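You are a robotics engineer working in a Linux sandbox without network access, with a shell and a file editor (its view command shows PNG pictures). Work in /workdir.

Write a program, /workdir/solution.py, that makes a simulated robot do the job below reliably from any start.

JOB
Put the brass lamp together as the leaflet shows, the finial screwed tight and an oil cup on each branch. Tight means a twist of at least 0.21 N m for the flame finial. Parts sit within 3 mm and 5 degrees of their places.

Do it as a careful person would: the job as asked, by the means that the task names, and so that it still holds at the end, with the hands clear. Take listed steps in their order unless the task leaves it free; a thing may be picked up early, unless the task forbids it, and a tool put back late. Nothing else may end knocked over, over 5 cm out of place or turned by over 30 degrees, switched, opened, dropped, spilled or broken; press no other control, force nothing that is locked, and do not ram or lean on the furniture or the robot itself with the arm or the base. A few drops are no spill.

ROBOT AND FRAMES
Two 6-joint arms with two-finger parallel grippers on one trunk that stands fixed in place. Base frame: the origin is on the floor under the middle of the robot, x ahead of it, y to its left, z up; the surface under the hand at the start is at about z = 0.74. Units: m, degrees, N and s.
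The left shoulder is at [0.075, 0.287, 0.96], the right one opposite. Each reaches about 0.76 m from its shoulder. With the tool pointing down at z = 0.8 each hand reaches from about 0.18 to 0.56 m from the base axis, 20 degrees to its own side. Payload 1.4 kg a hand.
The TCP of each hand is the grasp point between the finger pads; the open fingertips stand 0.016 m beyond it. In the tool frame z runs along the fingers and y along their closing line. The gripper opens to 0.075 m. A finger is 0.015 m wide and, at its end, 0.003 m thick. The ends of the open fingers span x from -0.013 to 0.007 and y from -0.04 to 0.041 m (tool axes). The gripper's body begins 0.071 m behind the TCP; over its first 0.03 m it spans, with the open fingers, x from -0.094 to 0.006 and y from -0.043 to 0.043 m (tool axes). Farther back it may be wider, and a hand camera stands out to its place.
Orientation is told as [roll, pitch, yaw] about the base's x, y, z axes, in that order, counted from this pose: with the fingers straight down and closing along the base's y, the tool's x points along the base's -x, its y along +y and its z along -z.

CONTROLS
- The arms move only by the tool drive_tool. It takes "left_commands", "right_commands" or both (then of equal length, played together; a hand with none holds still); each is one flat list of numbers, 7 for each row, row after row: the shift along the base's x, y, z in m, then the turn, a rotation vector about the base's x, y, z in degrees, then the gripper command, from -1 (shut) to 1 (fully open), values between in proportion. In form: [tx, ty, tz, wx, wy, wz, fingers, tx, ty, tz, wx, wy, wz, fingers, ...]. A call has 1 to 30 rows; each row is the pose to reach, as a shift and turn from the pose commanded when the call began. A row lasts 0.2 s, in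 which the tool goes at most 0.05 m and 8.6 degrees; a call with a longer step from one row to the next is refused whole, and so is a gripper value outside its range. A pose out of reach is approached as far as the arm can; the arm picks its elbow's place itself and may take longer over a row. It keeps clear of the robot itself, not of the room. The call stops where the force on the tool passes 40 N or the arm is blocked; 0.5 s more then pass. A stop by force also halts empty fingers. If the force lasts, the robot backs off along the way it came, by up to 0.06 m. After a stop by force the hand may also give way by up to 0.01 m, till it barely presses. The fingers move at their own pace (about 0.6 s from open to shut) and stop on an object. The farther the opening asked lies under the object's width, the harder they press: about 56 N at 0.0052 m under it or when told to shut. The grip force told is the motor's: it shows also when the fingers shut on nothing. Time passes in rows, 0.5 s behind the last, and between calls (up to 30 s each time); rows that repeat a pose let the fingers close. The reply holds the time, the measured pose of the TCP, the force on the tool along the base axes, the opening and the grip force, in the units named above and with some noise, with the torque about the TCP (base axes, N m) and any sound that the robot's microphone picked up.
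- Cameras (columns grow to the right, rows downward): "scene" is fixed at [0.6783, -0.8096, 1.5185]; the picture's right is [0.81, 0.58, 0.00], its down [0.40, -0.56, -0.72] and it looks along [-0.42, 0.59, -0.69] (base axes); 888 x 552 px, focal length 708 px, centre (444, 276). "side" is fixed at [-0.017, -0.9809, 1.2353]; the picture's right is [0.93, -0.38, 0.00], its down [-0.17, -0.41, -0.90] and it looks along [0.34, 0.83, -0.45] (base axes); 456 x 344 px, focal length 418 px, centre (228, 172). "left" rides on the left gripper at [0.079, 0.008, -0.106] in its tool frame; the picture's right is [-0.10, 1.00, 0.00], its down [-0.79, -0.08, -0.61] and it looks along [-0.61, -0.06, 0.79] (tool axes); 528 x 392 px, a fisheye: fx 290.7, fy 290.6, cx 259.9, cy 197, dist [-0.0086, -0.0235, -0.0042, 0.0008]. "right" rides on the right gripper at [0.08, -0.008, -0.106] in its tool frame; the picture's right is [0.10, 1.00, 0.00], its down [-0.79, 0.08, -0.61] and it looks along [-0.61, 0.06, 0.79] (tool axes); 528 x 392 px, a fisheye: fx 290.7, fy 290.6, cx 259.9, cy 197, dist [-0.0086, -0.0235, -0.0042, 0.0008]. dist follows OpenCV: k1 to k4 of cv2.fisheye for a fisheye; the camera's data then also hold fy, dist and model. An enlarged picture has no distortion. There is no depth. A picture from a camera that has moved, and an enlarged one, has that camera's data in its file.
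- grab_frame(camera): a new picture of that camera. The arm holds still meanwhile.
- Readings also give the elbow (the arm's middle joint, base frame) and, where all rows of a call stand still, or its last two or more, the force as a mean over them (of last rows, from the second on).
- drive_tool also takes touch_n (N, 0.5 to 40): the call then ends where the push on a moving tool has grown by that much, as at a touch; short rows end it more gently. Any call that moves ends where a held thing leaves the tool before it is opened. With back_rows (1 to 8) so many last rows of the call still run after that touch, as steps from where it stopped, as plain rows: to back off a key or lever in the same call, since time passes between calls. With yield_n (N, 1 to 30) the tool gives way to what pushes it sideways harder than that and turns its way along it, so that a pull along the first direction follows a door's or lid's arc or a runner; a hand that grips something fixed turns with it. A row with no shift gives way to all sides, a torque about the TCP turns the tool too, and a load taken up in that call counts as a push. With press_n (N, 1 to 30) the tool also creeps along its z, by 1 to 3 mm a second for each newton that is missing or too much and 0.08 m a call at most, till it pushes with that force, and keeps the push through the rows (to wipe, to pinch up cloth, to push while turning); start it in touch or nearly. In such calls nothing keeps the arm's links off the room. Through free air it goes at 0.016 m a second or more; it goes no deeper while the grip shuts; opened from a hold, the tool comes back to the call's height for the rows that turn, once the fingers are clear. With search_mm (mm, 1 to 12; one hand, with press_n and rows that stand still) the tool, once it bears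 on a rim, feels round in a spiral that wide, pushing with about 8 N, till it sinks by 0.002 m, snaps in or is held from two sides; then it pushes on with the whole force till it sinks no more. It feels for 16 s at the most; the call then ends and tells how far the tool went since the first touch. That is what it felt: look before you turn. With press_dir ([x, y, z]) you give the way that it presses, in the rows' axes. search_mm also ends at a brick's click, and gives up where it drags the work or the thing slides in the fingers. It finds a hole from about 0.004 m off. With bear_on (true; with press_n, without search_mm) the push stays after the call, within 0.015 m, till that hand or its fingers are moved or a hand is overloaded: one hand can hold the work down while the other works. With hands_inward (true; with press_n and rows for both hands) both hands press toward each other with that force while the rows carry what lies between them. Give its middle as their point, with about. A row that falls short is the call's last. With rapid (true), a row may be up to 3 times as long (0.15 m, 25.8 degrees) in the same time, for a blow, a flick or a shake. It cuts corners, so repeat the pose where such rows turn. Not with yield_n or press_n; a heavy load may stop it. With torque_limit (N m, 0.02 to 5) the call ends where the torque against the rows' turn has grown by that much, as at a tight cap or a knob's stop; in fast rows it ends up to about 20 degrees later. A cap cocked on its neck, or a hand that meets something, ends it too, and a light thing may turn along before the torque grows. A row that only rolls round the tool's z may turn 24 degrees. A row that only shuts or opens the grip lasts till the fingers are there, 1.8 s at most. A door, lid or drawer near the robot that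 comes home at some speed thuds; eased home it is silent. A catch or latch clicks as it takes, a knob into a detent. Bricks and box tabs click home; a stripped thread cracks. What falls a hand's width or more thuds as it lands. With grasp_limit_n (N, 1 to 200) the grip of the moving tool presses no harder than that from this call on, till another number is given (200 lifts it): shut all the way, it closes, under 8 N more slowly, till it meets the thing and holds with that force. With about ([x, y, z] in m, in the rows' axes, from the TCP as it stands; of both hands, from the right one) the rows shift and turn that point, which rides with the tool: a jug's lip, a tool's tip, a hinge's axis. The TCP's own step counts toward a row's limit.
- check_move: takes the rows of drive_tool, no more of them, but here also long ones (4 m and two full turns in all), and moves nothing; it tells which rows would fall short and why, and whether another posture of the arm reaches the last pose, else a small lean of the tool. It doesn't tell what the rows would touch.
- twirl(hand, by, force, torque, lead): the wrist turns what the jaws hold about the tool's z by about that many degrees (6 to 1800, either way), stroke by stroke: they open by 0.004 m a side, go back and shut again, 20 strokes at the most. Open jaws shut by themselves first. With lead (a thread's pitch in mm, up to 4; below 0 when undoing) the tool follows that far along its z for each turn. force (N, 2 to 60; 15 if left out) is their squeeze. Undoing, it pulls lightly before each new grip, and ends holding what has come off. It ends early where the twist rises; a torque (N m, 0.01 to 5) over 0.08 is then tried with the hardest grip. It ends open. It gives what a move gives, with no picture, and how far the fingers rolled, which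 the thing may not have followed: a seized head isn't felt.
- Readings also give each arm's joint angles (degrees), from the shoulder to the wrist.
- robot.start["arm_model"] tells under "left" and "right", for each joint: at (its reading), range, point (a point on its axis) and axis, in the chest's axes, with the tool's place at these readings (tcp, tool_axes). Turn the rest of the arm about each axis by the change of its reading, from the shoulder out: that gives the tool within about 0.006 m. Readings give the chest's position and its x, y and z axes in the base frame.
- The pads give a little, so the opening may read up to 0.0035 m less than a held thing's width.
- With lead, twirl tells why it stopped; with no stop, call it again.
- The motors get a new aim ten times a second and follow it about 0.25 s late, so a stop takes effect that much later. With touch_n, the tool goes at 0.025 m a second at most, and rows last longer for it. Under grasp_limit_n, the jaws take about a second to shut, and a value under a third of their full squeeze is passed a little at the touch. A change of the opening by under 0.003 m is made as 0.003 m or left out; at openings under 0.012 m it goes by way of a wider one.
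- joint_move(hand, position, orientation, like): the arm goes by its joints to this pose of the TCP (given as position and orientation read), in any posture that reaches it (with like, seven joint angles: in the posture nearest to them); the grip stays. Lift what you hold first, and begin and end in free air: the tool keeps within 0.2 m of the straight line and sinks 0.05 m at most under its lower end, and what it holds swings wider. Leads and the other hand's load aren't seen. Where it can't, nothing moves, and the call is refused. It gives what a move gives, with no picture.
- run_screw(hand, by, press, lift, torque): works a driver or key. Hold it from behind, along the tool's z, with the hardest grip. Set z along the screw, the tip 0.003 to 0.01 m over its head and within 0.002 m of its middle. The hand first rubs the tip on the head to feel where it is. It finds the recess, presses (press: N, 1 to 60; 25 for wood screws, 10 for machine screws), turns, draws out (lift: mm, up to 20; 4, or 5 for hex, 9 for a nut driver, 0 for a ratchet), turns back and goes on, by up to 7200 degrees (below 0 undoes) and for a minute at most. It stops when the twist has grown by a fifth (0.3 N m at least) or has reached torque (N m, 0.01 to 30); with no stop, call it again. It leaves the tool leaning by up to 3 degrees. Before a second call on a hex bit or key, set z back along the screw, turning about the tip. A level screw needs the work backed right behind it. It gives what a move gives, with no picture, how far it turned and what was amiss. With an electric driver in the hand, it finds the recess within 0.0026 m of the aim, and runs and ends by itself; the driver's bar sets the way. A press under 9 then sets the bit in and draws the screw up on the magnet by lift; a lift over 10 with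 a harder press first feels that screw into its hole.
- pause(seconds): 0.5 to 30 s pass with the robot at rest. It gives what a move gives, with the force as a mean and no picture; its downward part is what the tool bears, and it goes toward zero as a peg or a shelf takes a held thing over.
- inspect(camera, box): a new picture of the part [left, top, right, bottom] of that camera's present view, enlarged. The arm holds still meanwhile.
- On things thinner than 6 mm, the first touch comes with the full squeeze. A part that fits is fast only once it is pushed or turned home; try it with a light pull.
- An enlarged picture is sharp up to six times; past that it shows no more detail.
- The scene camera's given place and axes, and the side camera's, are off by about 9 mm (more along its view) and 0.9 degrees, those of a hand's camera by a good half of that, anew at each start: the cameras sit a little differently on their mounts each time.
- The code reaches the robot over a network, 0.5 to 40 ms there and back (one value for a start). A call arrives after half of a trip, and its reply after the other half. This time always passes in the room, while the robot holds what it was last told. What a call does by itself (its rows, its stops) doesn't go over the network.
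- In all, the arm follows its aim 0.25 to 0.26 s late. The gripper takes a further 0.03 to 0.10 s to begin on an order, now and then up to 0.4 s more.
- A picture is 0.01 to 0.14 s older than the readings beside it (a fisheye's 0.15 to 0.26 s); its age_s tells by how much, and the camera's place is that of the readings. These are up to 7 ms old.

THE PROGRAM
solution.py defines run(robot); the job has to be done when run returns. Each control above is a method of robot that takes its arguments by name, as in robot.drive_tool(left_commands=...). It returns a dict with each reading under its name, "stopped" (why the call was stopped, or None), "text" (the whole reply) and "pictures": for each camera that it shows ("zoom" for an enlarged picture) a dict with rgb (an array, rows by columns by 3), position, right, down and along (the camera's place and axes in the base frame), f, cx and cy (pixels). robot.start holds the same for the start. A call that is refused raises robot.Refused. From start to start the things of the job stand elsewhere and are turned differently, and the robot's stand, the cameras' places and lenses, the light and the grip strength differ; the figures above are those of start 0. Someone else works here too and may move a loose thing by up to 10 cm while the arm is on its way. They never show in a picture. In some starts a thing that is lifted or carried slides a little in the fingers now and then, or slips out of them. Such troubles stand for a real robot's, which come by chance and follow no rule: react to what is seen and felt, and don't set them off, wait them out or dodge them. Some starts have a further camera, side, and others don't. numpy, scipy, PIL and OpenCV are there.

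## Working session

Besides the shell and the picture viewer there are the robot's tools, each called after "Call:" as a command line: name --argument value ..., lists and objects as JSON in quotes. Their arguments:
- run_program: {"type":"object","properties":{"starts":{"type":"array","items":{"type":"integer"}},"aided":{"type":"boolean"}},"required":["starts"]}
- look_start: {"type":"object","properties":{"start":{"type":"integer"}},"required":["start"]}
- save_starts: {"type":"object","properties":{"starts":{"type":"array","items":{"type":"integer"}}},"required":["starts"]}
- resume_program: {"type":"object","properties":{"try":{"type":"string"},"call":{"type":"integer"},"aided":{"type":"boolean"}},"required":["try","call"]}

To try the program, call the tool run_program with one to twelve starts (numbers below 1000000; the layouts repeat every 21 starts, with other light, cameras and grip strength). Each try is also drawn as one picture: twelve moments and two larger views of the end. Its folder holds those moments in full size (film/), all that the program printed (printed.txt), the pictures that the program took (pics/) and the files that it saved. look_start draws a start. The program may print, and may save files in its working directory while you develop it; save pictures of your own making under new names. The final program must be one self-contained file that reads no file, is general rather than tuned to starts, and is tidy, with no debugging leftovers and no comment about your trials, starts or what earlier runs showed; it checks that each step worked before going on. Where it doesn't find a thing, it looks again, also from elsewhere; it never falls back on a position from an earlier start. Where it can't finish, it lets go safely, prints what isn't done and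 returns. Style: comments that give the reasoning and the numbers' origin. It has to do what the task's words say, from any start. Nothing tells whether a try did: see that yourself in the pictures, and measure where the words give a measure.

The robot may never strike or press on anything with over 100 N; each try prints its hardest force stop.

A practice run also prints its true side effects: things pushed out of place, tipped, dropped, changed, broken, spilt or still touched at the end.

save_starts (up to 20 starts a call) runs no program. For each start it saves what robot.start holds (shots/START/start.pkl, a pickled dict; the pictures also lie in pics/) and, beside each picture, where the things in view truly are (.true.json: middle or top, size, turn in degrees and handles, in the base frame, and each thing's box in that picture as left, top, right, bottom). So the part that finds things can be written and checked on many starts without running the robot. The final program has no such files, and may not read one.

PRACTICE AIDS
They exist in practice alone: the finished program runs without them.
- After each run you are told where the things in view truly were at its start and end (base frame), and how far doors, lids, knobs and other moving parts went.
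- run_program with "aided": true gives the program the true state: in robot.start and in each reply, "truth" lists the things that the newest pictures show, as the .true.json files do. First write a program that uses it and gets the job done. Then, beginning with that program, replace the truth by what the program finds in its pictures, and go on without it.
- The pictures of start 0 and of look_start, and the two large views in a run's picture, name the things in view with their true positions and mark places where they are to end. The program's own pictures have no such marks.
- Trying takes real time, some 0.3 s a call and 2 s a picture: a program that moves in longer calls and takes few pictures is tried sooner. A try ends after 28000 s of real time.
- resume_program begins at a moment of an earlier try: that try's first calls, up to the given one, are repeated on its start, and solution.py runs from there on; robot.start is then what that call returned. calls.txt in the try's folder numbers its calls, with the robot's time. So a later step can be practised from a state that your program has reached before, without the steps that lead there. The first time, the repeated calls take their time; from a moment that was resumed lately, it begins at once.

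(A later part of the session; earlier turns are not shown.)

```bash
cd /workdir; cat src/finding.py
```

```text
from moves import *


# --- Finding things ------------------------------------------------------------------------------------------

AREA = np.array([[0.15, -0.85], [0.9, 0.85]])       # the part of the table that is searched
PLACES = np.array([(x, y, TABLE) for x in np.arange(0.26, 0.58, 0.015) for y in np.arange(-0.54, 0.55, 0.015)])  # in easy reach
LANDMARKS = ('foot', 'dish', 'bowl')
BAND = 0.004        # m: the strip round an outline that tells what a thing stands against


def on_level(view, px, height=0.0):
    """Where the rays of the pixels come down to that height over the table."""
    C = view.camera.T
    d = view.rays(px) @ C[:3, :3].T
    return C[:3, 3] + d * ((TABLE + height - C[2, 3]) / np.minimum(d[..., 2], -0.05))[..., None]


def pixels(view, points):
    return view.project(apply(inv(view.camera.T), points))


def tints(rgb):
    """How brassy, how red and how light a colour is, as logarithms, so that light and cast only shift them."""
    return np.stack([brassiness(rgb), np.log((rgb[..., 0] + 5) / (rgb[..., 1] + 5)), np.log(rgb[..., 1] + 5)])


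class Chart:
    """What a picture shows where, going by its colours against those of the table."""

    def __init__(self, bench, view, table=None):
        self.bench, self.view, self.back = bench, view, inv(view.camera.T)
        colours = tints(view.level(0))
        if table is None:
            X = np.array([(x, y, TABLE) for x in np.arange(0.33, 0.65, 0.01) for y in np.arange(-0.6, 0.6, 0.01)])
            found = np.array([self.at(c, X[~bench.screen(view.camera)(view.camera.T[:3, 3], X)]) for c in colours])
            table = np.median(np.c_[found[:, found[2] > 3], [0.08, 0.3, 4]], axis=1)
        self.table = table
        yellow, red, light = colours - table[:, None, None]
        # Measured against the table: brass is 0.6 yellower, the block 0.15 yellower and as much less red.
        self.brass, self.white, self.dark = yellow > 0.3, (light > 0.55) & (yellow < 0.2), np.clip(-light - 0.3, 0, 1)
        self.wood = np.clip(np.minimum(2 * yellow, yellow - red), -0.1, 0.3) * ~self.brass * ~self.white
        self.bare, self.paper = (np.abs(yellow) < 0.2) & (np.abs(red) < 0.13) & (np.abs(light) < 0.5), None

    def at(self, image, points):
        return sample(image, self.view.project(apply(self.back, points)))

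    def open(self, step, margin=0.0025):
        """The pixels whose rays reach the table clear of the arms and of all things found, tried at every step-th."""
        view = self.view
        X = on_level(view, np.stack(np.meshgrid(np.arange(0, view.w, step), np.arange(0, view.h, step)), -1) + step // 2)
        free = ((X[..., :2] > AREA[0]) & (X[..., :2] < AREA[1])).all(-1)
        hidden = self.bench.screen(view.camera, self.bench.loose('block')[0], margin=margin)
        free[free] = np.concatenate([~hidden(view.camera.T[:3, 3], part) for part in np.array_split(X[free], 16)])
        return np.repeat(np.repeat(free, step, 0), step, 1)[:view.h, :view.w]

    def remainder(self):
        """Blank out all that is accounted for. Unlike the floor, the leaflet is white with brass printed on it."""
        free, self.back = self.open(4, 0.003), inv(self.view.camera.T)
        self.white, self.wood, self.dark = self.white * free, self.wood * free, self.dark * free
        ink = self.brass & free & (cv2.blur(self.white.astype(np.float32), (15, 15)) > 0.4)
        self.paper = self.white * np.minimum(cv2.blur(ink.astype(np.float32), (71, 71)) / 0.02, 1)
        self.paper -= 0.7 * (free & ~self.white & ~self.brass)
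        return self


def stencils(kind):
    """Groups of points on and round the block or the leaflet, each with the colour it should or should not have."""
    def patch(xs, ys, z):
        return np.array([(x, y, z) for x in xs for y in ys]) / 1000

    if kind == 'block':     # its four holes stand in a row, 45 mm apart
        across, along, holes = np.linspace(-36, 36, 4), np.linspace(-84, 84, 7), np.linspace(-67.5, 67.5, 4)
        rim = [patch(*side, 9) for s in (1, -1) for side in (([64 * s], along), (across, [110 * s]))]
        return [(patch(across, along, 18), 'wood', 4), (np.vstack(rim), 'wood', -3),
                (patch([-30, -25], np.r_[holes - 2, holes + 2], 18), 'dark', 1), (patch([-27], [-45, 0, 45], 18), 'dark', -1)]
    lean, along, up = turn([0, 1, 0], 30), np.linspace(-200, 200, 11), (20, 45, 70)
    return [(np.vstack([patch([0], along, z) for z in (12, 70, 140)]) @ lean.T, 'paper', 2),
            (patch([0], along, 10) @ lean.T, 'paper', 0.7), (patch([-6, -16], along, 0), 'white', -0.7),
            *((np.vstack([patch([0], [204 * s], z) for z in up]) @ lean.T, 'paper', 0.25) for s in (1, -1)),
            *((np.vstack([patch([0], [218 * s], z) for z in up]) @ lean.T, 'white', -0.15) for s in (1, -1))]


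def find_fixture(thing, charts, nearest):
    """Try the block or the leaflet at all places beyond an x and at all turns, then ever more finely."""
    places = np.array([(x, y, TABLE) for x in np.arange(nearest, 0.9, 0.02) for y in np.arange(-0.6, 0.6, 0.02)])
    poses = pose(turn(UP, np.arange(-180, 180, 15.0) / (1 if thing.kind == 'block' else 6))[:, None], places).reshape(-1, 4, 4)
    draw = np.random.default_rng(0)
    for scatter in (0.01, 0.007, 0.004, 0.002, 0.001, 0):
        score = sum(weight * np.concatenate([chart.at(getattr(chart, colour), apply(part, points)).mean(1)
                                             for part in np.array_split(poses, 10)])
                    for chart in charts for points, colour, weight in stencils(thing.kind))
        poses = np.repeat(poses[np.argsort(-score)[:250]], 30, 0)
        poses = poses @ pose(turn(UP, draw.normal(0, 400 * scatter, len(poses))), draw.normal(0, scatter, (len(poses), 3)) * [1, 1, 0])
    log('fixture', thing.kind, score.max(), poses[0][:3, 3] * 100, heading(poses[0][:3, 0]))  # DEV
    if score.max() > 1:     # about what one clear view gives
        thing.frame.put(poses[0], resting(0.005, 2))
        thing.lost = False


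def settle_on(bench, view, guesses, need):
    """Fit each guess (thing, pose, doubt, bonus) and keep the best, if it is good enough."""
    best, before = (need, None), [(thing, thing.T) for thing, *_ in guesses]
    for thing, T, cov, bonus in guesses:
        thing.frame.put(T, cov)
        # The guess is made from this very picture, so the camera's own doubt matters only for the table's place.
        table = bench.belief.spread(thing.frame, view.camera, T[:3, 3])
        trace = Trace(view, view.camera.T, thing.shape, T, table, bench.screen(view.camera, thing))
        if trace.refine((0.005, 0.003)) > need - 0.25:
            trace.refine((0.002, 0.001))
        if trace.worth + bonus > best[0] - 0.12:
            trace = trace.polished()
        if trace.share > 0.45 and trace.worth + bonus > best[0]:
            best = trace.worth + bonus, thing, trace, cov
        log('      guess', thing.kind, T[2, :3], heading(T[:3, 0]), bonus, trace.worth, trace.share)  # DEV
    for thing, T in before:
        thing.frame.put(T, resting(0.01, 10))
    if best[1]:
        _, thing, trace, cov = best
        show(trace, thing.kind + '!', 0)  # DEV
        thing.frame.put(trace.guess, cov + resting(0.1, 0))
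        bench.accept(trace, thing.frame)
        thing.lost = False
        DEV.found(bench, thing, view)  # DEV
    return bool(best[1])


def identify(bench, chart, at):
    """Tell which lost part makes the brass round a point of an enlarged picture, by its outline, and place it."""
    view, found = chart.view, []
    scale = norm(at - view.camera.T[:3, 3]) / view.f / 0.0012        # shrunk to 1.2 mm a pixel
    image = cv2.resize((2 * chart.brass - 1).astype(np.float32) * chart.open(6), None, fx=scale, fy=scale, interpolation=cv2.INTER_AREA)
    pad, middle = 70, pixels(view, at)
    image, band = np.pad(image, pad), np.ones((2 * int(BAND / 0.0012) + 1,) * 2, np.uint8)
    for kind in {thing.kind for thing in bench.lost()}:
        thing = min((t for t in bench.lost() if t.kind == kind), key=lambda t: norm(t.centre - at))
        shape, mine = thing.shape, []
        for rest in RESTS[kind] + FALLEN.get(kind, []) * thing.seen:
            period = 360 if abs(rest[0][2]) < 1 or kind in LYING else SYMMETRY.get(kind, 1)
            for R in turn(UP, np.arange(0, period, 6.0 if period == 72 else 12.0)):
                height = apply(laid(kind, rest, R, at), shape.centre)[2] - TABLE
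                px = pixels(view, apply(laid(kind, rest, R, on_level(view, middle, height)), shape.pts)) * scale
                corner = px.min(0) - len(band)
                px = ((px - corner) * 16).astype(np.int32)
                inside = np.zeros(px.max(0)[::-1] // 16 + len(band), np.uint8)
                for hull in shape.hulls:
                    cv2.fillConvexPoly(inside, cv2.convexHull(px[hull]), 1, cv2.LINE_8, 4)
                around = cv2.dilate(inside, band) - inside
                if all(np.less(inside.shape, image.shape)):
                    kernel = (inside / inside.sum() - 0.6 * around / around.sum()).astype(np.float32)
                    _, score, _, place = cv2.minMaxLoc(cv2.matchTemplate(image, kernel, cv2.TM_CCORR))
                    place = on_level(view, middle + (np.array(place) - pad - corner) / scale, height)
                    loose = rest != UPRIGHT
                    cov = resting(0.003, 6 * (period > 1)) + doubt(0.0015, 5) * loose
                    # A part's underside has fewer marks to miss than its top, so it has to fit clearly better.
                    mine.append((thing, laid(kind, rest, R, place), cov, 0.3 * (score - 1.5) - 0.05 * (rest not in RESTS[kind])))
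        found += sorted(mine, key=lambda guess: -guess[3])[:8]
    found = sorted(found, key=lambda guess: -guess[3])[:16]
    return settle_on(bench, view, [guess for guess in found if guess[3] > max(found[0][3] - 0.1, -0.22)], 0.62)


def review(bench, chart):
    """Give up as lost any loose part that should show in the picture and does not."""
    view = chart.view
    for thing in bench.things:
        if not (thing.lost or thing.fitted or thing.kind in FIXTURES or thing.frame.parent):
            X = thing.skin()[::10]
            X = X[chart.at(view.rgb.max(2), X) > 0]
            X = X[~bench.screen(view.camera, thing, margin=0.004)(view.camera.T[:3, 3], X)]
            thing.lost = len(X) > 0.06 * len(thing.skin()) and chart.at(chart.brass, X).mean() < 0.3
            if thing.lost: log('MISSING', thing.kind, view.name, thing.centre * 100)  # DEV


def anchor(bench, camera):
    """Correct a camera's pose by a few things that are known; false if it stays too unsure to go by.

    While it is unsure, only things that are too large to be mistaken will do."""
    def sure(thing):
        return np.trace(bench.belief.spread(thing.frame, bench.cameras[camera], thing.centre)[:3, :3]) < 0.012 ** 2

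    known = sorted((t for t in bench.things if not t.lost and t.kind not in FIXTURES), key=lambda t: -t.shape.radius)
    if not any(thing.kind in LANDMARKS for thing in known):
        for thing in known:
            thing.lost = True
        return True
    marks = 0
    for thing in known:
        if marks < 4 and (thing.kind in LANDMARKS or sure(thing)):
            marks += bool(glance(bench, camera, thing, 0.7))
    log('SURVEY', camera, marks)  # DEV
    return marks > 0 or sure(known[0])


def survey(bench, camera):
    """Look for all lost parts in one camera's view. Gives its chart in a list, if it could be used."""
    if not anchor(bench, camera):
        return []
    view = bench.snap(camera)
    chart = Chart(bench, view)
    review(bench, chart)
    left = chart.brass & chart.open(3)
    for _ in range(30):
        count, labels, stats, middles = cv2.connectedComponentsWithStats(left.astype(np.uint8))
        at = on_level(view, middles, 0.012)
        size = norm(at - view.camera.T[:3, 3]) / view.f
        area = stats[:, 4] * size ** 2 * (np.arange(count) > 0)
        k = area.argmax()
        if area[k] < 0.00015 or not bench.lost():
            break
        blob = labels == k
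        around = (cv2.dilate(blob.astype(np.uint8), np.ones((9, 9))) > 0) & ~blob
        # Brass with white all round it is printed on the leaflet, or lies beyond the table.
        zoom = chart.white[around].mean() < 0.5 and bench.snap(camera, at[k], norm(stats[k, 2:4]) * size[k] / 2 + 0.012)
        log('   blob', at[k] * 100, area[k] * 1e6, bool(zoom))  # DEV
        if zoom and DEV.dump: DEV.keep(bench, zoom, chart.table, at[k])  # DEV
        if zoom and identify(bench, Chart(bench, zoom, chart.table), at[k]):
            x, y = np.nonzero(left.T)
            left[y, x] = ~bench.screen(view.camera, bench.loose('block')[0], margin=0.0025)(
                view.camera.T[:3, 3], on_level(view, np.column_stack([x, y])))
        else:
            left &= ~blob
    DEV.keep(bench, view)  # DEV
    return [chart]


# Poses of the left hand from which its camera overlooks the table: x, y, azimuth and tilt. They are
# 0.28 m over the table, so 0.06 m over the rod, and at the right they are mirrored.
LOOKOUTS = [(0.32, 0.13, -20, 15), (0.31, 0.45, 30, 12), (0.46, 0.2, 0, 22), (0.45, 0.47, 15, 20), (0.24, 0.25, -50, 12)]


def look_from(bench, arm, x, y, azimuth, tilt):
    s = -MIRROR[arm.side]
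    try:
        park(bench, bench.other(arm))
        arm.grip(0.075)
        travel(bench, arm, pose(tilted(azimuth * s, tilt), [x, y * s, 1.02]))
    except Trouble:     # wherever the hand has got to, it sees something
        arm.relax()
    return survey(bench, arm.side)


def find_all(bench):
    """Find whatever part is lost: in the scene camera's view, then from ever more places with the hands'."""
    if bench.lost():
        for arm in bench.arms:
            park(bench, arm)
        survey(bench, 'scene')
    for thing in bench.lost():
        if thing.fitting:       # it was last on its way to the lamp, and may have got there
            thing.fitting.confirm(thorough=True)
    arms = sorted(bench.arms, key=lambda arm: sum(norm(SHOULDER[arm.side] - thing.centre) for thing in bench.lost()))
    for place in LOOKOUTS:
        for arm in arms:
            if bench.lost():
                look_from(bench, arm, *place)
            if bench.lost():
                survey(bench, 'scene')
    if bench.lost():
        raise Missing('not found: ' + ', '.join(thing.kind for thing in bench.lost()))


def firm_ground(bench, charts):
    """The edges of a stretch that is surely table: between the parts and the patches that show its bare colour."""
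    bare = np.any([chart.at(chart.bare, PLACES[:, None] + circle(0.025, 0, 12)).all(1) for chart in charts], 0)
    parts = [thing.centre for thing in bench.things if thing.kind not in FIXTURES]
    return ConvexHull(np.vstack([*parts, PLACES[bare]])[:, :2]).equations


def get_ready(bench):
    """Raise the hands, calibrate their cameras, and find all things. Till then the hands keep above the rod."""
    kinds = ['foot', *ORDER, *FIXTURES]
    bench.things = [Thing(bench, kind, pose(p=[0.45, 0, 0]), resting(0.1, 0)) for kind in kinds]
    for arm in bench.arms:
        lean = turn(np.cross(arm.T[:3, 3] - SHOULDER[arm.side], UP), 15)
        arm.follow([pose(lean @ arm.T[:3, :3], [*arm.T[:2, 3], 1.02])])
    bench.clutter = np.array([(x, y, TABLE + ROD) for x in np.arange(0.2, 0.8, 0.02) for y in np.arange(-0.7, 0.7, 0.02)])
    for arm in bench.arms:
        park(bench, arm)
    for arm in bench.arms:
        bench.calibrate(arm)
    survey(bench, 'scene')
    charts = [chart.remainder() for arm in bench.arms for chart in look_from(bench, arm, *LOOKOUTS[0])]
    park(bench, bench.arms[1])
    charts += [chart.remainder() for chart in survey(bench, 'scene')]
    find_all(bench)
    foot, = bench.loose('foot')
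    find_fixture(bench.loose('block')[0], charts, 0.25)
    find_fixture(bench.loose('leaflet')[0], charts, foot.T[0, 3] + 0.08)     # it stands behind the work
    foot.fitted, bench.clutter = True, np.zeros((0, 3))
    for thing in bench.things:
        thing.seen = True
    bench.ground = firm_ground(bench, charts)
```

```bash
cd /workdir; cat src/bench.py; cat src/turns.py
```

```text
from space import *


# --- The parts, the cameras, and looking at the one with the other -------------------------------------------

ORDER = ['dish', 'stout', 'ring', 'slim', *['branch'] * 4, 'bowl', 'bead', 'finial', *['cup'] * 4]     # the leaflet's
ROD = 0.219         # height of the rod's tip
# Height at which each part sits on the rod: the foot's neck, then the parts' own heights added up.
LEVELS = {'dish': 0.0405, 'stout': 0.0605, 'ring': 0.1005, 'slim': 0.1185, 'bowl': 0.1685, 'bead': 0.1945,
          'finial': 0.2085}
STACK = ['foot', *LEVELS]
PEGS = {'branch': 0.016, 'cup': 0.009}      # length of a branch's tenon, and of its pin
# How each kind can rest on the table: the upward direction in its own axes and the height of its origin (mm).
UPRIGHT = ((0, 0, 1), 0)
RESTS = {kind: [UPRIGHT] for kind in ('foot', 'dish', 'stout', 'ring', 'slim', 'bowl', 'bead', 'cup')}
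RESTS['branch'] = [((0.06, 1, 0), 6.6), ((0.06, -1, 0), 6.6), ((-0.36, 0, 0.93), 17), ((0.06, 0, 1), 17)]
RESTS['finial'] = [((0.22, 0.954, -0.2), 14.8), ((-0.22, 0.954, -0.2), 14.8)]
PUT_WAYS = {'branch': 3, 'finial': 1}    # how many of these are steady enough to put a part down in
LYING, TEETER = ('branch', 'finial'), doubt(0.0007, 2)      # these rest less surely than on a flat foot
ROUND = ('foot', 'dish', 'stout', 'slim', 'bead')     # these look alike however they are turned
SYMMETRY = {'ring': 90, 'bowl': 72, 'cup': 72}        # and these after so many degrees
# How a part may come to lie after a fall, worked out from its shape.
FALLEN = {'dish': [((0, 0, -1), 20)], 'bowl': [((0, 0, -1), 26)], 'ring': [((0, 0, -1), 18), ((1, 0, 0), 29)],
          'stout': [((1, 0, 0), 19.4), ((0.9, 0, 0.45), 9.5), ((0.9, 0, -0.45), 27.4)], 'slim': [((1, 0, 0), 13.2)],
          'bead': [((1, 0, 0), 14.9)], 'cup': [((0, 0, -1), 28), ((0.95, 0, 0.31), 12)], 'finial': [UPRIGHT, ((0, 0.98, -0.2), 13)]}
FIXTURES = ('leaflet', 'block')


def laid(kind, rest, R, place):
    """Poses of a part at rest in one of its ways, turned by R, with its middle over a place on the table."""
    up, height = unit(rest[0]), rest[1] / 1000
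    R = R @ rot(unit(np.cross(up, UP) + [1e-9, 0, 0]) * np.radians(angle(up, UP)))
    return pose(R, (place - R @ SHAPE[kind].centre) * [1, 1, 0] + [0, 0, TABLE + height])


def resting(shift, degrees):
    """Doubt of a thing that lies on a level face: free to slide and to turn, but not to rise or lean."""
    return doubt([shift, shift, 0.0002], [0.15, 0.15, degrees])


class Thing:
    """A part of the lamp: loose on the table, held by an arm, or fitted to another part."""

    def __init__(self, bench, kind, T, cov):
        self.kind, self.shape = kind, SHAPE[kind]
        self.fitted, self.seen, self.lost = False, False, True
        self.failures, self.fitting, self.origin = [], None, T
        self.frame = Frame(bench.belief, T, cov)
        self.shapes = [self.shape, SHAPE['rod']] if kind == 'foot' else [self.shape]

    @property
    def T(self):
        return self.frame.T

    @property
    def centre(self):
        return apply(self.T, self.shape.centre)

    def skin(self):
        return apply(self.T, np.vstack([shape.skin() for shape in self.shapes]))

    def failed(self, arm, grips):
        """A cost for the grips that are like one that has failed with this arm."""
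        cost = np.zeros(len(grips))
        for who, G in self.failures:
            apart = norm(grips[:, :3, :3].reshape(-1, 9) - G[:3, :3].ravel()) + norm(grips[:, :3, 3] - G[:3, 3]) / 0.03
            cost += (who is arm) * 1.2 * np.exp(-apart / 0.6)
        return cost

    def load(self):
        """A thinned-out skin, in the axes of the hand that holds the thing."""
        points = self.shape.skin()
        return apply(self.frame.local, points[::len(points) // 80 + 1])


class Bench:
    """The robot, and all that it knows of the table."""

    def __init__(self, robot):
        self.robot, self.belief = robot, Belief()
        self.things, self.clutter = [], np.zeros((0, 3))
        self.arms = [Arm(self, side) for side in SIDES]
        # The side camera is left out: it is not always there, and too far off to tell small parts apart.
        self.lenses = {name: View(robot.start['pictures'][name]) for name in ('scene', *SIDES)}
        T = self.lenses['scene'].read       # the task: off by about 9 mm, more along the view, and 0.9 degrees
        self.cameras = {'scene': Frame(self.belief, T, doubt([0.008, 0.008, 0.016], 0.8, T[:3, :3]))}
        self.cameras.update({arm.side: arm.camera for arm in self.arms})
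        self.aimed = self.tight = self.checked = False      # the steps of the job that add no part

    def other(self, arm):
        return self.arms[arm is self.arms[0]]

    def fitted(self, kind):
        return [thing for thing in self.things if thing.kind == kind and thing.fitted]

    def loose(self, kind):
        return [thing for thing in self.things if thing.kind == kind and not thing.fitted]

    def lost(self):
        return [thing for thing in self.things if thing.lost and thing.kind not in FIXTURES]

    def call(self, control, **arguments):
        try:
            return getattr(self.robot, control)(**arguments)
        except self.robot.Refused as refusal:
            raise Trouble(f'{control} was refused: {refusal}') from refusal

    def snap(self, name, at=None, radius=0.0):
        """A camera's whole picture, or an enlarged one of a ball round a point; None if that is out of sight."""
        view = None
        if at is None:
            view = View(self.call('grab_frame', camera=name)['pictures'][name])
        else:
            lens, P = self.lenses[name], apply(inv(self.cameras[name].T), at)
            middle, half = lens.project(P), max(radius / norm(P) * lens.f, lens.h / 12)
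            if angle(P, UP) < 56 and (middle > 8).all() and (middle < [lens.w - 8, lens.h - 8]).all():
                low, high = np.maximum(middle - half, 0), np.minimum(middle + half, [lens.w, lens.h])
                box = [int(v) for v in (*low, *high)]
                view = View(self.call('inspect', camera=name, box=box)['pictures']['zoom'])
        if view:
            view.camera, view.name = self.cameras[name], name
        return view

    def screen(self, camera, but=None, fingers=True, arms=None, margin=0.0005):
        """A test of which points the arms, and the parts but one, hide from a camera."""
        solids = [(shape, inv(t.T), margin) for t in self.things if t is not but and not t.lost for shape in t.shapes]
        balls = [np.zeros((0, 4))]
        for arm in self.arms if arms is None else arms:
            centres, radii = arm.balls()
            own = camera is arm.camera
            if fingers:
                solids += [(SHAPE[name], inv(arm.T @ pose(p=[0, sign * arm.width / 2, 0])), margin + 0.001 * (not own))
                           for name, sign in (('finger', 1), ('thumb', -1))]
            solids.append((SHAPE['palm'], inv(arm.T), 0.0))
            if not own:
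                balls.append(np.column_stack([centres, radii])[len(TIPS) + 16:])
        balls = np.vstack(balls)

        def hidden(eye, X):
            out = shaded(eye, X, balls[:, :3], balls[:, 3])
            for shape, back, grown in solids:
                if not out.all():
                    out[~out] = shape.hides(apply(back, eye), apply(back, X[~out]), grown)
            return out
        hidden.solids = [([k for k in SHAPE if SHAPE[k] is s][0], b, m) for s, b, m in solids]  # DEV
        return hidden

    def trace(self, view, thing, shape=None):
        """The thing's edges in a picture, as believed now."""
        cov = self.belief.spread(thing.frame, view.camera, thing.T[:3, 3])
        return Trace(view, view.camera.T, shape or thing.shape, thing.T, cov, self.screen(view.camera, thing))

    def accept(self, trace, frame):
        self.belief.learn(frame, trace.view.camera, trace.T, trace.A, trace.b)

    def waver(self, thing, shift, degrees):
        """Add doubt to the hands and to a thing: it may move in the fingers, or turn and shift with what carries it."""
        for arm in self.arms:
            arm.loosen(doubt(shift / 2, shift * 110))
        if thing.frame.parent in self.arms:
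            return thing.frame.parent.slipped(doubt(shift * 0.7, degrees))
        for part in self.things:
            if part is thing or part.kind == 'ring' and thing.kind in PEGS and thing.frame.parent:
                part.frame.loosen(resting(0, degrees * (part.kind not in ROUND)))
        root = thing.frame
        while root.parent:
            root = root.parent
        root.loosen(resting(shift / 2, 0))

    def measure(self, view, thing, shape=None, need=0.6):
        """Fit the thing in a picture and learn from it. True if it is there, False if not, None if hidden."""
        trace = self.trace(view, thing, shape) if view else None
        if not trace or not trace.draw() or trace.share < 0.2:
            return None
        holder = thing.frame.parent if thing.frame.parent in self.arms else None
        before, best, nearest, draw = self.belief.cov, None, trace, np.random.default_rng(0)
        # The filter may be too sure: the lamp can shift, and a part can slide or swing in the fingers. The
        # wider the doubt that a match needs, the better it has to be.
        levels = [(0, 0, 0), (0.002, 2, 0.08), (0.006, 8, 0.16)] + [(0.006, 20, 0.17)] * 2 * bool(holder)
        for level, (shift, degrees, toll) in enumerate(levels):
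            self.belief.cov, starts = before.copy(), []
            self.waver(thing, shift, degrees)
            if holder and shift:
                swings = draw.normal(0, np.radians(degrees) * np.array([0.6, 1.2, 0.6]), (level + 1, 3)) @ holder.T[:3, :3].T
                starts = [about(apply(holder.T, holder.pad), R) @ nearest.T for R in rot(np.vstack([swings, -swings]))]
            trace = self.trace(view, thing, shape).search(starts)
            nearest = max(nearest, trace, key=lambda fit: fit.quality)
            show(trace, (thing.kind if shape is not SHAPE['tip'] else 'tip') + '+' * bool(shift), need + toll)  # DEV
            if trace.worth - toll > (best[0] if best else need):
                best = trace.worth - toll, trace, self.belief.cov
            if best and best[0] > 0.74:
                break
        self.belief.cov = best[2] if best else before
        if best:
            self.accept(best[1], thing.frame)
        return bool(best)

    def calibrate(self, arm):
        """Find the camera's true seat on the hand from the outlines of the fingers, at two openings.

        Dark fingers show badly against a dark table, so the hand is rolled to other backgrounds if need be."""
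        shots = []
        for roll in (0, 70, -70):
            with suppress(Trouble):
                if roll:
                    travel(self, arm, arm.home @ pose(turn(UP, roll)))
                for opening in (0.03, 0.06):
                    arm.grip(opening)
                    views = self.snap(arm.side), self.snap(arm.side, apply(arm.T, [0, 0, -0.005]), 0.055)
                    shots = [(view, jaws(arm.width)) for view in views] + shots
            # The camera is off most along its view, by up to 0.02 m, which the outlines' size has to tell.
            starts = shifted(arm.T, np.outer(np.linspace(-0.024, 0.024, 11), unit((arm.T - arm.camera.T)[:3, 3])))
            quality, T, cov = max((self.fit_jaws(arm, shots, start) for start in starts), key=lambda fit: fit[0])
            for _ in range(4):
                quality, T, cov = self.fit_jaws(arm, shots, T)
            log('CALIBRATED', arm.side, roll, quality, difference(T, arm.T) * 1000)  # DEV
            if quality > 0.85:
                break
        J = lever(arm.camera.T[:3, 3] - T[:3, 3])
        arm.camera.put(arm.T @ inv(T) @ arm.camera.T, J @ cov @ J.T * (1 if quality > 0.8 else 25), arm)

    def fit_jaws(self, arm, shots, T):
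        """Fit the fingers in one picture after another, from a guess of the tool's pose.

        Gives the mean quality of the four best fits, and the tool's pose and doubt if the camera is as stated."""
        cov, qualities = self.belief.spread(arm, arm.camera, arm.T[:3, 3]), [0.0] * 4
        for view, shape in shots:
            trace = Trace(view, arm.camera.T, shape, T, cov, self.screen(arm.camera, fingers=False)).search()
            qualities.append(trace.worth)
            if trace.worth > 0.7:
                T, cov = trace.T, np.linalg.inv(np.linalg.inv(cov) + trace.A)
        return np.sort(qualities)[-4:].mean(), T, cov
from moves import *


# --- Turning things round the rod ----------------------------------------------------------------------------

def wrapped(degrees, period=360):
    return (degrees + period / 2) % period - period / 2


def stretch(good):
    """First and last place of the longest unbroken run of true values."""
    ends = np.flatnonzero(np.diff(np.r_[0, good, 0])).reshape(-1, 2)
    return ends[np.argmax(ends[:, 1] - ends[:, 0])] - [0, 1] if len(ends) else (0, 0)


LEAD = 4.5      # degrees that the hand goes round before it meets the branch: 5 mm at that radius


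def nudges(sign):
    """Tool poses, in a branch's axes, with the tips of the shut fingers 5 mm beside its lowest bend."""
    R = np.array([tilted(azimuth, tilt) @ turn(UP, roll) for azimuth in range(0, 360, 20)
                  for tilt in (8, 22, 35, 46, 55) for roll in (-80, -40, 0, 40, 80)])
    T, tree = pose(R, [0.047, -0.035 * sign, 0.0] - R @ [0, 0, 0.016]), cKDTree(SHAPE['branch'].skin())
    for _ in range(4):
        centres, radii = hand_balls(T, 0.0)
        T = shifted(T, np.outer((tree.query(centres, distance_upper_bound=0.04)[0] - radii).min(1) - 0.005, [0, sign, 0]))
    return T[np.abs(apply(T, [0, 0, 0.012])[:, 1] + 0.015 * sign) < 0.011]


def best_stroke(bench, ring, left):
    """The best way to push a branch round by that many degrees, or by some of them: arm, branch, pose, degrees."""
    branches, G = bench.fitted('branch'), nudges(np.sign(left))
    steps = np.linspace(0, left + LEAD * np.sign(left), int(abs(left) / 8) + 3)
    orbit = np.array([about(ring.T[:3, 3], R) for R in turn(UP, steps)])
    T = orbit @ (np.array([branch.T for branch in branches])[:, None] @ G)[:, :, None]
    best = np.inf, None
    for arm in bench.arms:
        first = strain(arm, standoff(T[:, :, 0], 0.04)) / 2 + [branch.failed(arm, G) for branch in branches]
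        worst = np.maximum.accumulate(strain(arm, T), -1) * 1.5
        # The branches go round with the hand, so they matter only at the start.
        usable, later = np.isfinite(first + worst[..., 1]), Space(bench, arm, branches, other=False)
        q = arm.reach(np.array([T[usable, 0], standoff(T[usable, 0], 0.015)]))[0]
        first[usable] += crowding(Space(bench, arm, other=False).clearance(q, 0.0).min(0), 0.003)
        bound = np.where(np.abs(steps) < 2 * LEAD, np.inf, first[..., None] + worst + np.abs(steps - steps[-1]) / 20)

        def surcharge(i, j, k):
            way = T[i[:, None], j[:, None], (k[:, None] * np.linspace(0, 1, 5)).astype(int)]
            return crowding(later.clearance(arm.reach(way)[0], 0.0).min(1), 0.005)

        cost, place = cheapest(bound, surcharge, best[0])
        if place:
            best = cost, (arm, branches[place[0]], G[place[1]], steps[place[2]])
    if not best[1]:
        raise Trouble('no branch can be reached to turn the ring')
    return best[1]


def turn_ring(bench, degrees):
    """Turn the ring, which is loose on the rod till the finial is tight, by pushing a branch round."""
    ring = bench.fitted('ring')[0]
    goal = heading(ring.T[:3, 0]) + degrees
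    for _ in range(5):
        left = wrapped(goal - heading(ring.T[:3, 0]))
        if abs(left) < 8:
            return
        arm, branch, G, by = best_stroke(bench, ring, left)
        log('FORK', left, by, arm.side, G[:3, 2], heading(branch.T[:3, 0]))  # DEV
        branch.failures.append((arm, G))
        park(bench, bench.other(arm))
        arm.grip(0.0)
        travel(bench, arm, standoff(branch.T @ G, 0.04))
        compare(bench, whole(ring, branch), [arm.side])
        arm.settle(branch.T @ G, 0.002, 2)
        steps = np.r_[np.linspace(0, by, int(abs(by) / 6) + 2)[1:], by - LEAD * np.sign(by)]
        arm.follow([about(ring.T[:3, 3], R) @ branch.T @ G for R in turn(UP, steps)], 0.006)
        branch.failures.pop()
        ring.frame.local = ring.frame.local @ pose(turn(UP, steps[-1]))
        ring.frame.loosen(resting(0.0003, 4))
        for other in bench.fitted('branch'):
            other.frame.loosen(doubt(0.0003, 1.5))
        withdraw(bench, arm)
        if compare(bench, whole(ring, *bench.fitted('branch')), [arm.side, 'scene']).max() < 1:
            raise Trouble('the ring is not to be seen after turning')
        log('   ring', wrapped(goal - heading(ring.T[:3, 0])))  # DEV


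class Spanner:
    """The hand as a spanner for the finial.

    The rod's top is mostly too high and too far for the hand to stand over it and twirl, so the hand leans,
    takes the finial by its round base and swings round the rod, stroke by stroke."""
    OPEN, PAD, PINCH = 0.044, np.array([0, 0, 0.0095]), 0.009     # the fingertips stay clear of the bead
    PITCH = 0.00125     # m a turn: an M8 thread
    # N m, as a mean of three readings that each scatter by 0.04; the task asks for 0.21. A weak grip begins
    # to slide at about the lower figure, and at twice the higher one the whole lamp would turn.
    FIRM, TIGHT = 0.29, 0.36

    def __init__(self, bench):
        self.bench, choices = bench, []
        self.foot, self.bead, self.finial = (bench.fitted(kind)[0] for kind in ('foot', 'bead', 'finial'))
        for arm in bench.arms:
            azimuths = heading(self.foot.T[:3, 3] - SHOULDER[arm.side]) + np.arange(90, -91, -5.0)
            space = Space(bench, arm, [self.finial, self.bead], other=False)
            for self.tilt in (30, 40, 50, 60, 70):
                T = self.hand(azimuths, LEVELS['finial'] + 0.004)
                cost = strain(arm, T)
                good = cost < 0.8
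                good[good] = space.clearance(arm.reach(T[good])[0], self.OPEN) > 0.008
                first, last = stretch(good)
                spare = max(last - first - 24, 0) // 2
                arc, middle = slice(first + spare, last - spare + 1), T[(first + last) // 2]
                cost = 1.5 * cost[arc].mean() + self.tilt / 300 - len(azimuths[arc]) / 12 + self.foot.failed(arm, middle[None])[0]
                choices += [(cost, self.tilt, azimuths[arc], arm, middle)] * (len(azimuths[arc]) > 7)
        if not choices:
            raise Trouble('there is no room to turn the finial')
        _, self.tilt, arc, self.arm, middle = min(choices, key=lambda choice: choice[0])
        self.foot.failures.append((self.arm, middle))
        self.stations, self.errors = np.linspace(arc[0], arc[-1], 5), np.zeros((5, 6))
        self.azimuth = self.door = arc[0]
        log('spanner', self.arm.side, self.tilt, self.stations)  # DEV

    def hand(self, azimuth, height=None):
        R, height = tilted(azimuth, self.tilt), height or self.finial.frame.local[2, 3]
        return pose(R, apply(self.foot.T, [0, 0, height + self.PINCH]) - R @ self.PAD)

    def gap(self):
        return self.finial.T[2, 3] - self.bead.T[2, 3] - (LEVELS['finial'] - LEVELS['bead'])

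    def look(self):
        return compare(self.bench, whole(self.bead, self.finial), [self.arm.side])[0, 1] == 1

    def rehearse(self):
        """Go once round the arc with open fingers, and note at each station how the arm's reading errs."""
        bench, arm = self.bench, self.arm
        park(bench, bench.other(arm))
        arm.grip(self.OPEN)
        poses = self.hand(self.stations)
        ways = [Space(bench, arm).way_out(T, self.OPEN) for T in poses]
        door = np.argmax([min(room, 0.005) + 0.1 * norm(difference(end, poses[k])[:3]) + 0.0001 * k for k, (end, room) in enumerate(ways)])
        at = self.door = self.stations[door]
        outer = ways[door][0]
        travel(bench, arm, outer)
        self.look()
        arm.follow([nudged(self.hand(at), 0.35 * difference(outer, self.hand(at)))])
        if not self.look() and not witnessed(bench, self.finial, self.bead):
            self.finial.fitted, self.finial.lost = False, True
            raise Trouble('the finial is not on the rod')
        if norm(difference(arm.T, self.hand(at))[:3]) > 0.06:
            raise Trouble('the hand does not see the finial')
        for k in range(4, -1, -1):
            arm.follow(self.hand(np.linspace(at, self.stations[k], int(abs(at - self.stations[k]) / 8) + 2)))
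            at = self.stations[k]
            self.look()
            self.errors[k] = difference(arm.read, arm.T)

    def swing(self, end, free):
        azimuths = np.linspace(self.azimuth, end, int(abs(end - self.azimuth) / 6) + 2)[1:]
        errors = np.array([np.interp(-azimuths, -self.stations, e) for e in self.errors.T]).T
        self.arm.steer(inverse(self.arm.side, np.array([*map(nudged, self.hand(azimuths), errors)]))[0], free)
        self.azimuth = end

    def follow_up(self, turned):
        """See how far the finial has gone with a stroke: all the way, or less where the fingers slid."""
        start, frame = self.finial.T, self.finial.frame
        self.foot.frame.loosen(resting(0.0005, 0))
        for share in (1, 0.75, 0.5, 0.25, 0):
            T = pose(turn(UP, -share * turned + heading(start[:3, 0])), start[:3, 3] - UP * self.PITCH * share * turned / 360)
            frame.put(T, doubt([0.0003, 0.0003, 0.0005], [0.5, 0.5, 12]), self.foot.frame)
            if self.look():
                log('   stroke', turned, share, self.gap() * 1000, heading(self.finial.T[:3, 0]))  # DEV
                return True
        frame.put(start, doubt([0.0003, 0.0003, 0.001], [0.5, 0.5, 45]), self.foot.frame)
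        return False

    def tighten(self, idle):
        """One stroke in short steps with the hardest grip. True if it ends with the finial tight."""
        arm, twists = self.arm, [0.0, 0.0]
        for end in np.arange(self.azimuth - 5, self.stations[-1] - 1, -5):
            self.swing(end, False)
            twists.append(arm.twist - idle)
            log('      twist', end, twists[-1], arm.force)  # DEV
            means = np.convolve(twists, np.ones(3) / 3, 'valid')
            if means[-1] > self.TIGHT or means[-1] < means.max() > self.FIRM:
                return True
            arm.working = max(means[-1], 0)
        return False

    def run(self):
        """Run the finial down in a light grip that would slide if it bound, and tighten it in short steps."""
        arm, first, last, idle, unseen = self.arm, self.stations[0], self.stations[-1], [0.0], 0
        self.rehearse()
        for _ in range(4500 // int(first - last)):
            start, near = first, self.gap() < 0.0016 or idle[-1] > np.median(idle) + 0.15
            if near:
                # The flame is wider than the base: begin where the fingers shut beside it, not on its edges.
                starts = np.arange(first, last + 20, -5)
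                start = starts[np.argmax(np.abs(wrapped(starts - heading(self.finial.T[:3, 0]), 180)) < 40)]
                self.swing(start, True)
            DEV.width = 0.026  # DEV
            arm.grip(0.0, 200 if near else 12)
            if arm.width < 0.015:
                raise Trouble('the fingers missed the finial')
            tight = near and self.tighten(np.clip(np.median(idle), 0, 0.15))
            if not near:
                self.swing(last, False)
                idle.append(arm.twist)
            turned = start - self.azimuth
            self.bench.tight = tight and self.gap() < 0.003
            arm.relax()
            arm.grip(self.OPEN)
            self.swing(self.door if tight else first, True)
            unseen = 0 if self.follow_up(turned) else unseen + 1
            if tight:
                withdraw(self.bench, arm)
                if not self.bench.tight:
                    raise Trouble('the finial binds before it is down')
                return
            if unseen > 1:
                raise Trouble('the finial is not to be seen between the fingers')
        raise Trouble('the finial does not get tight')
```

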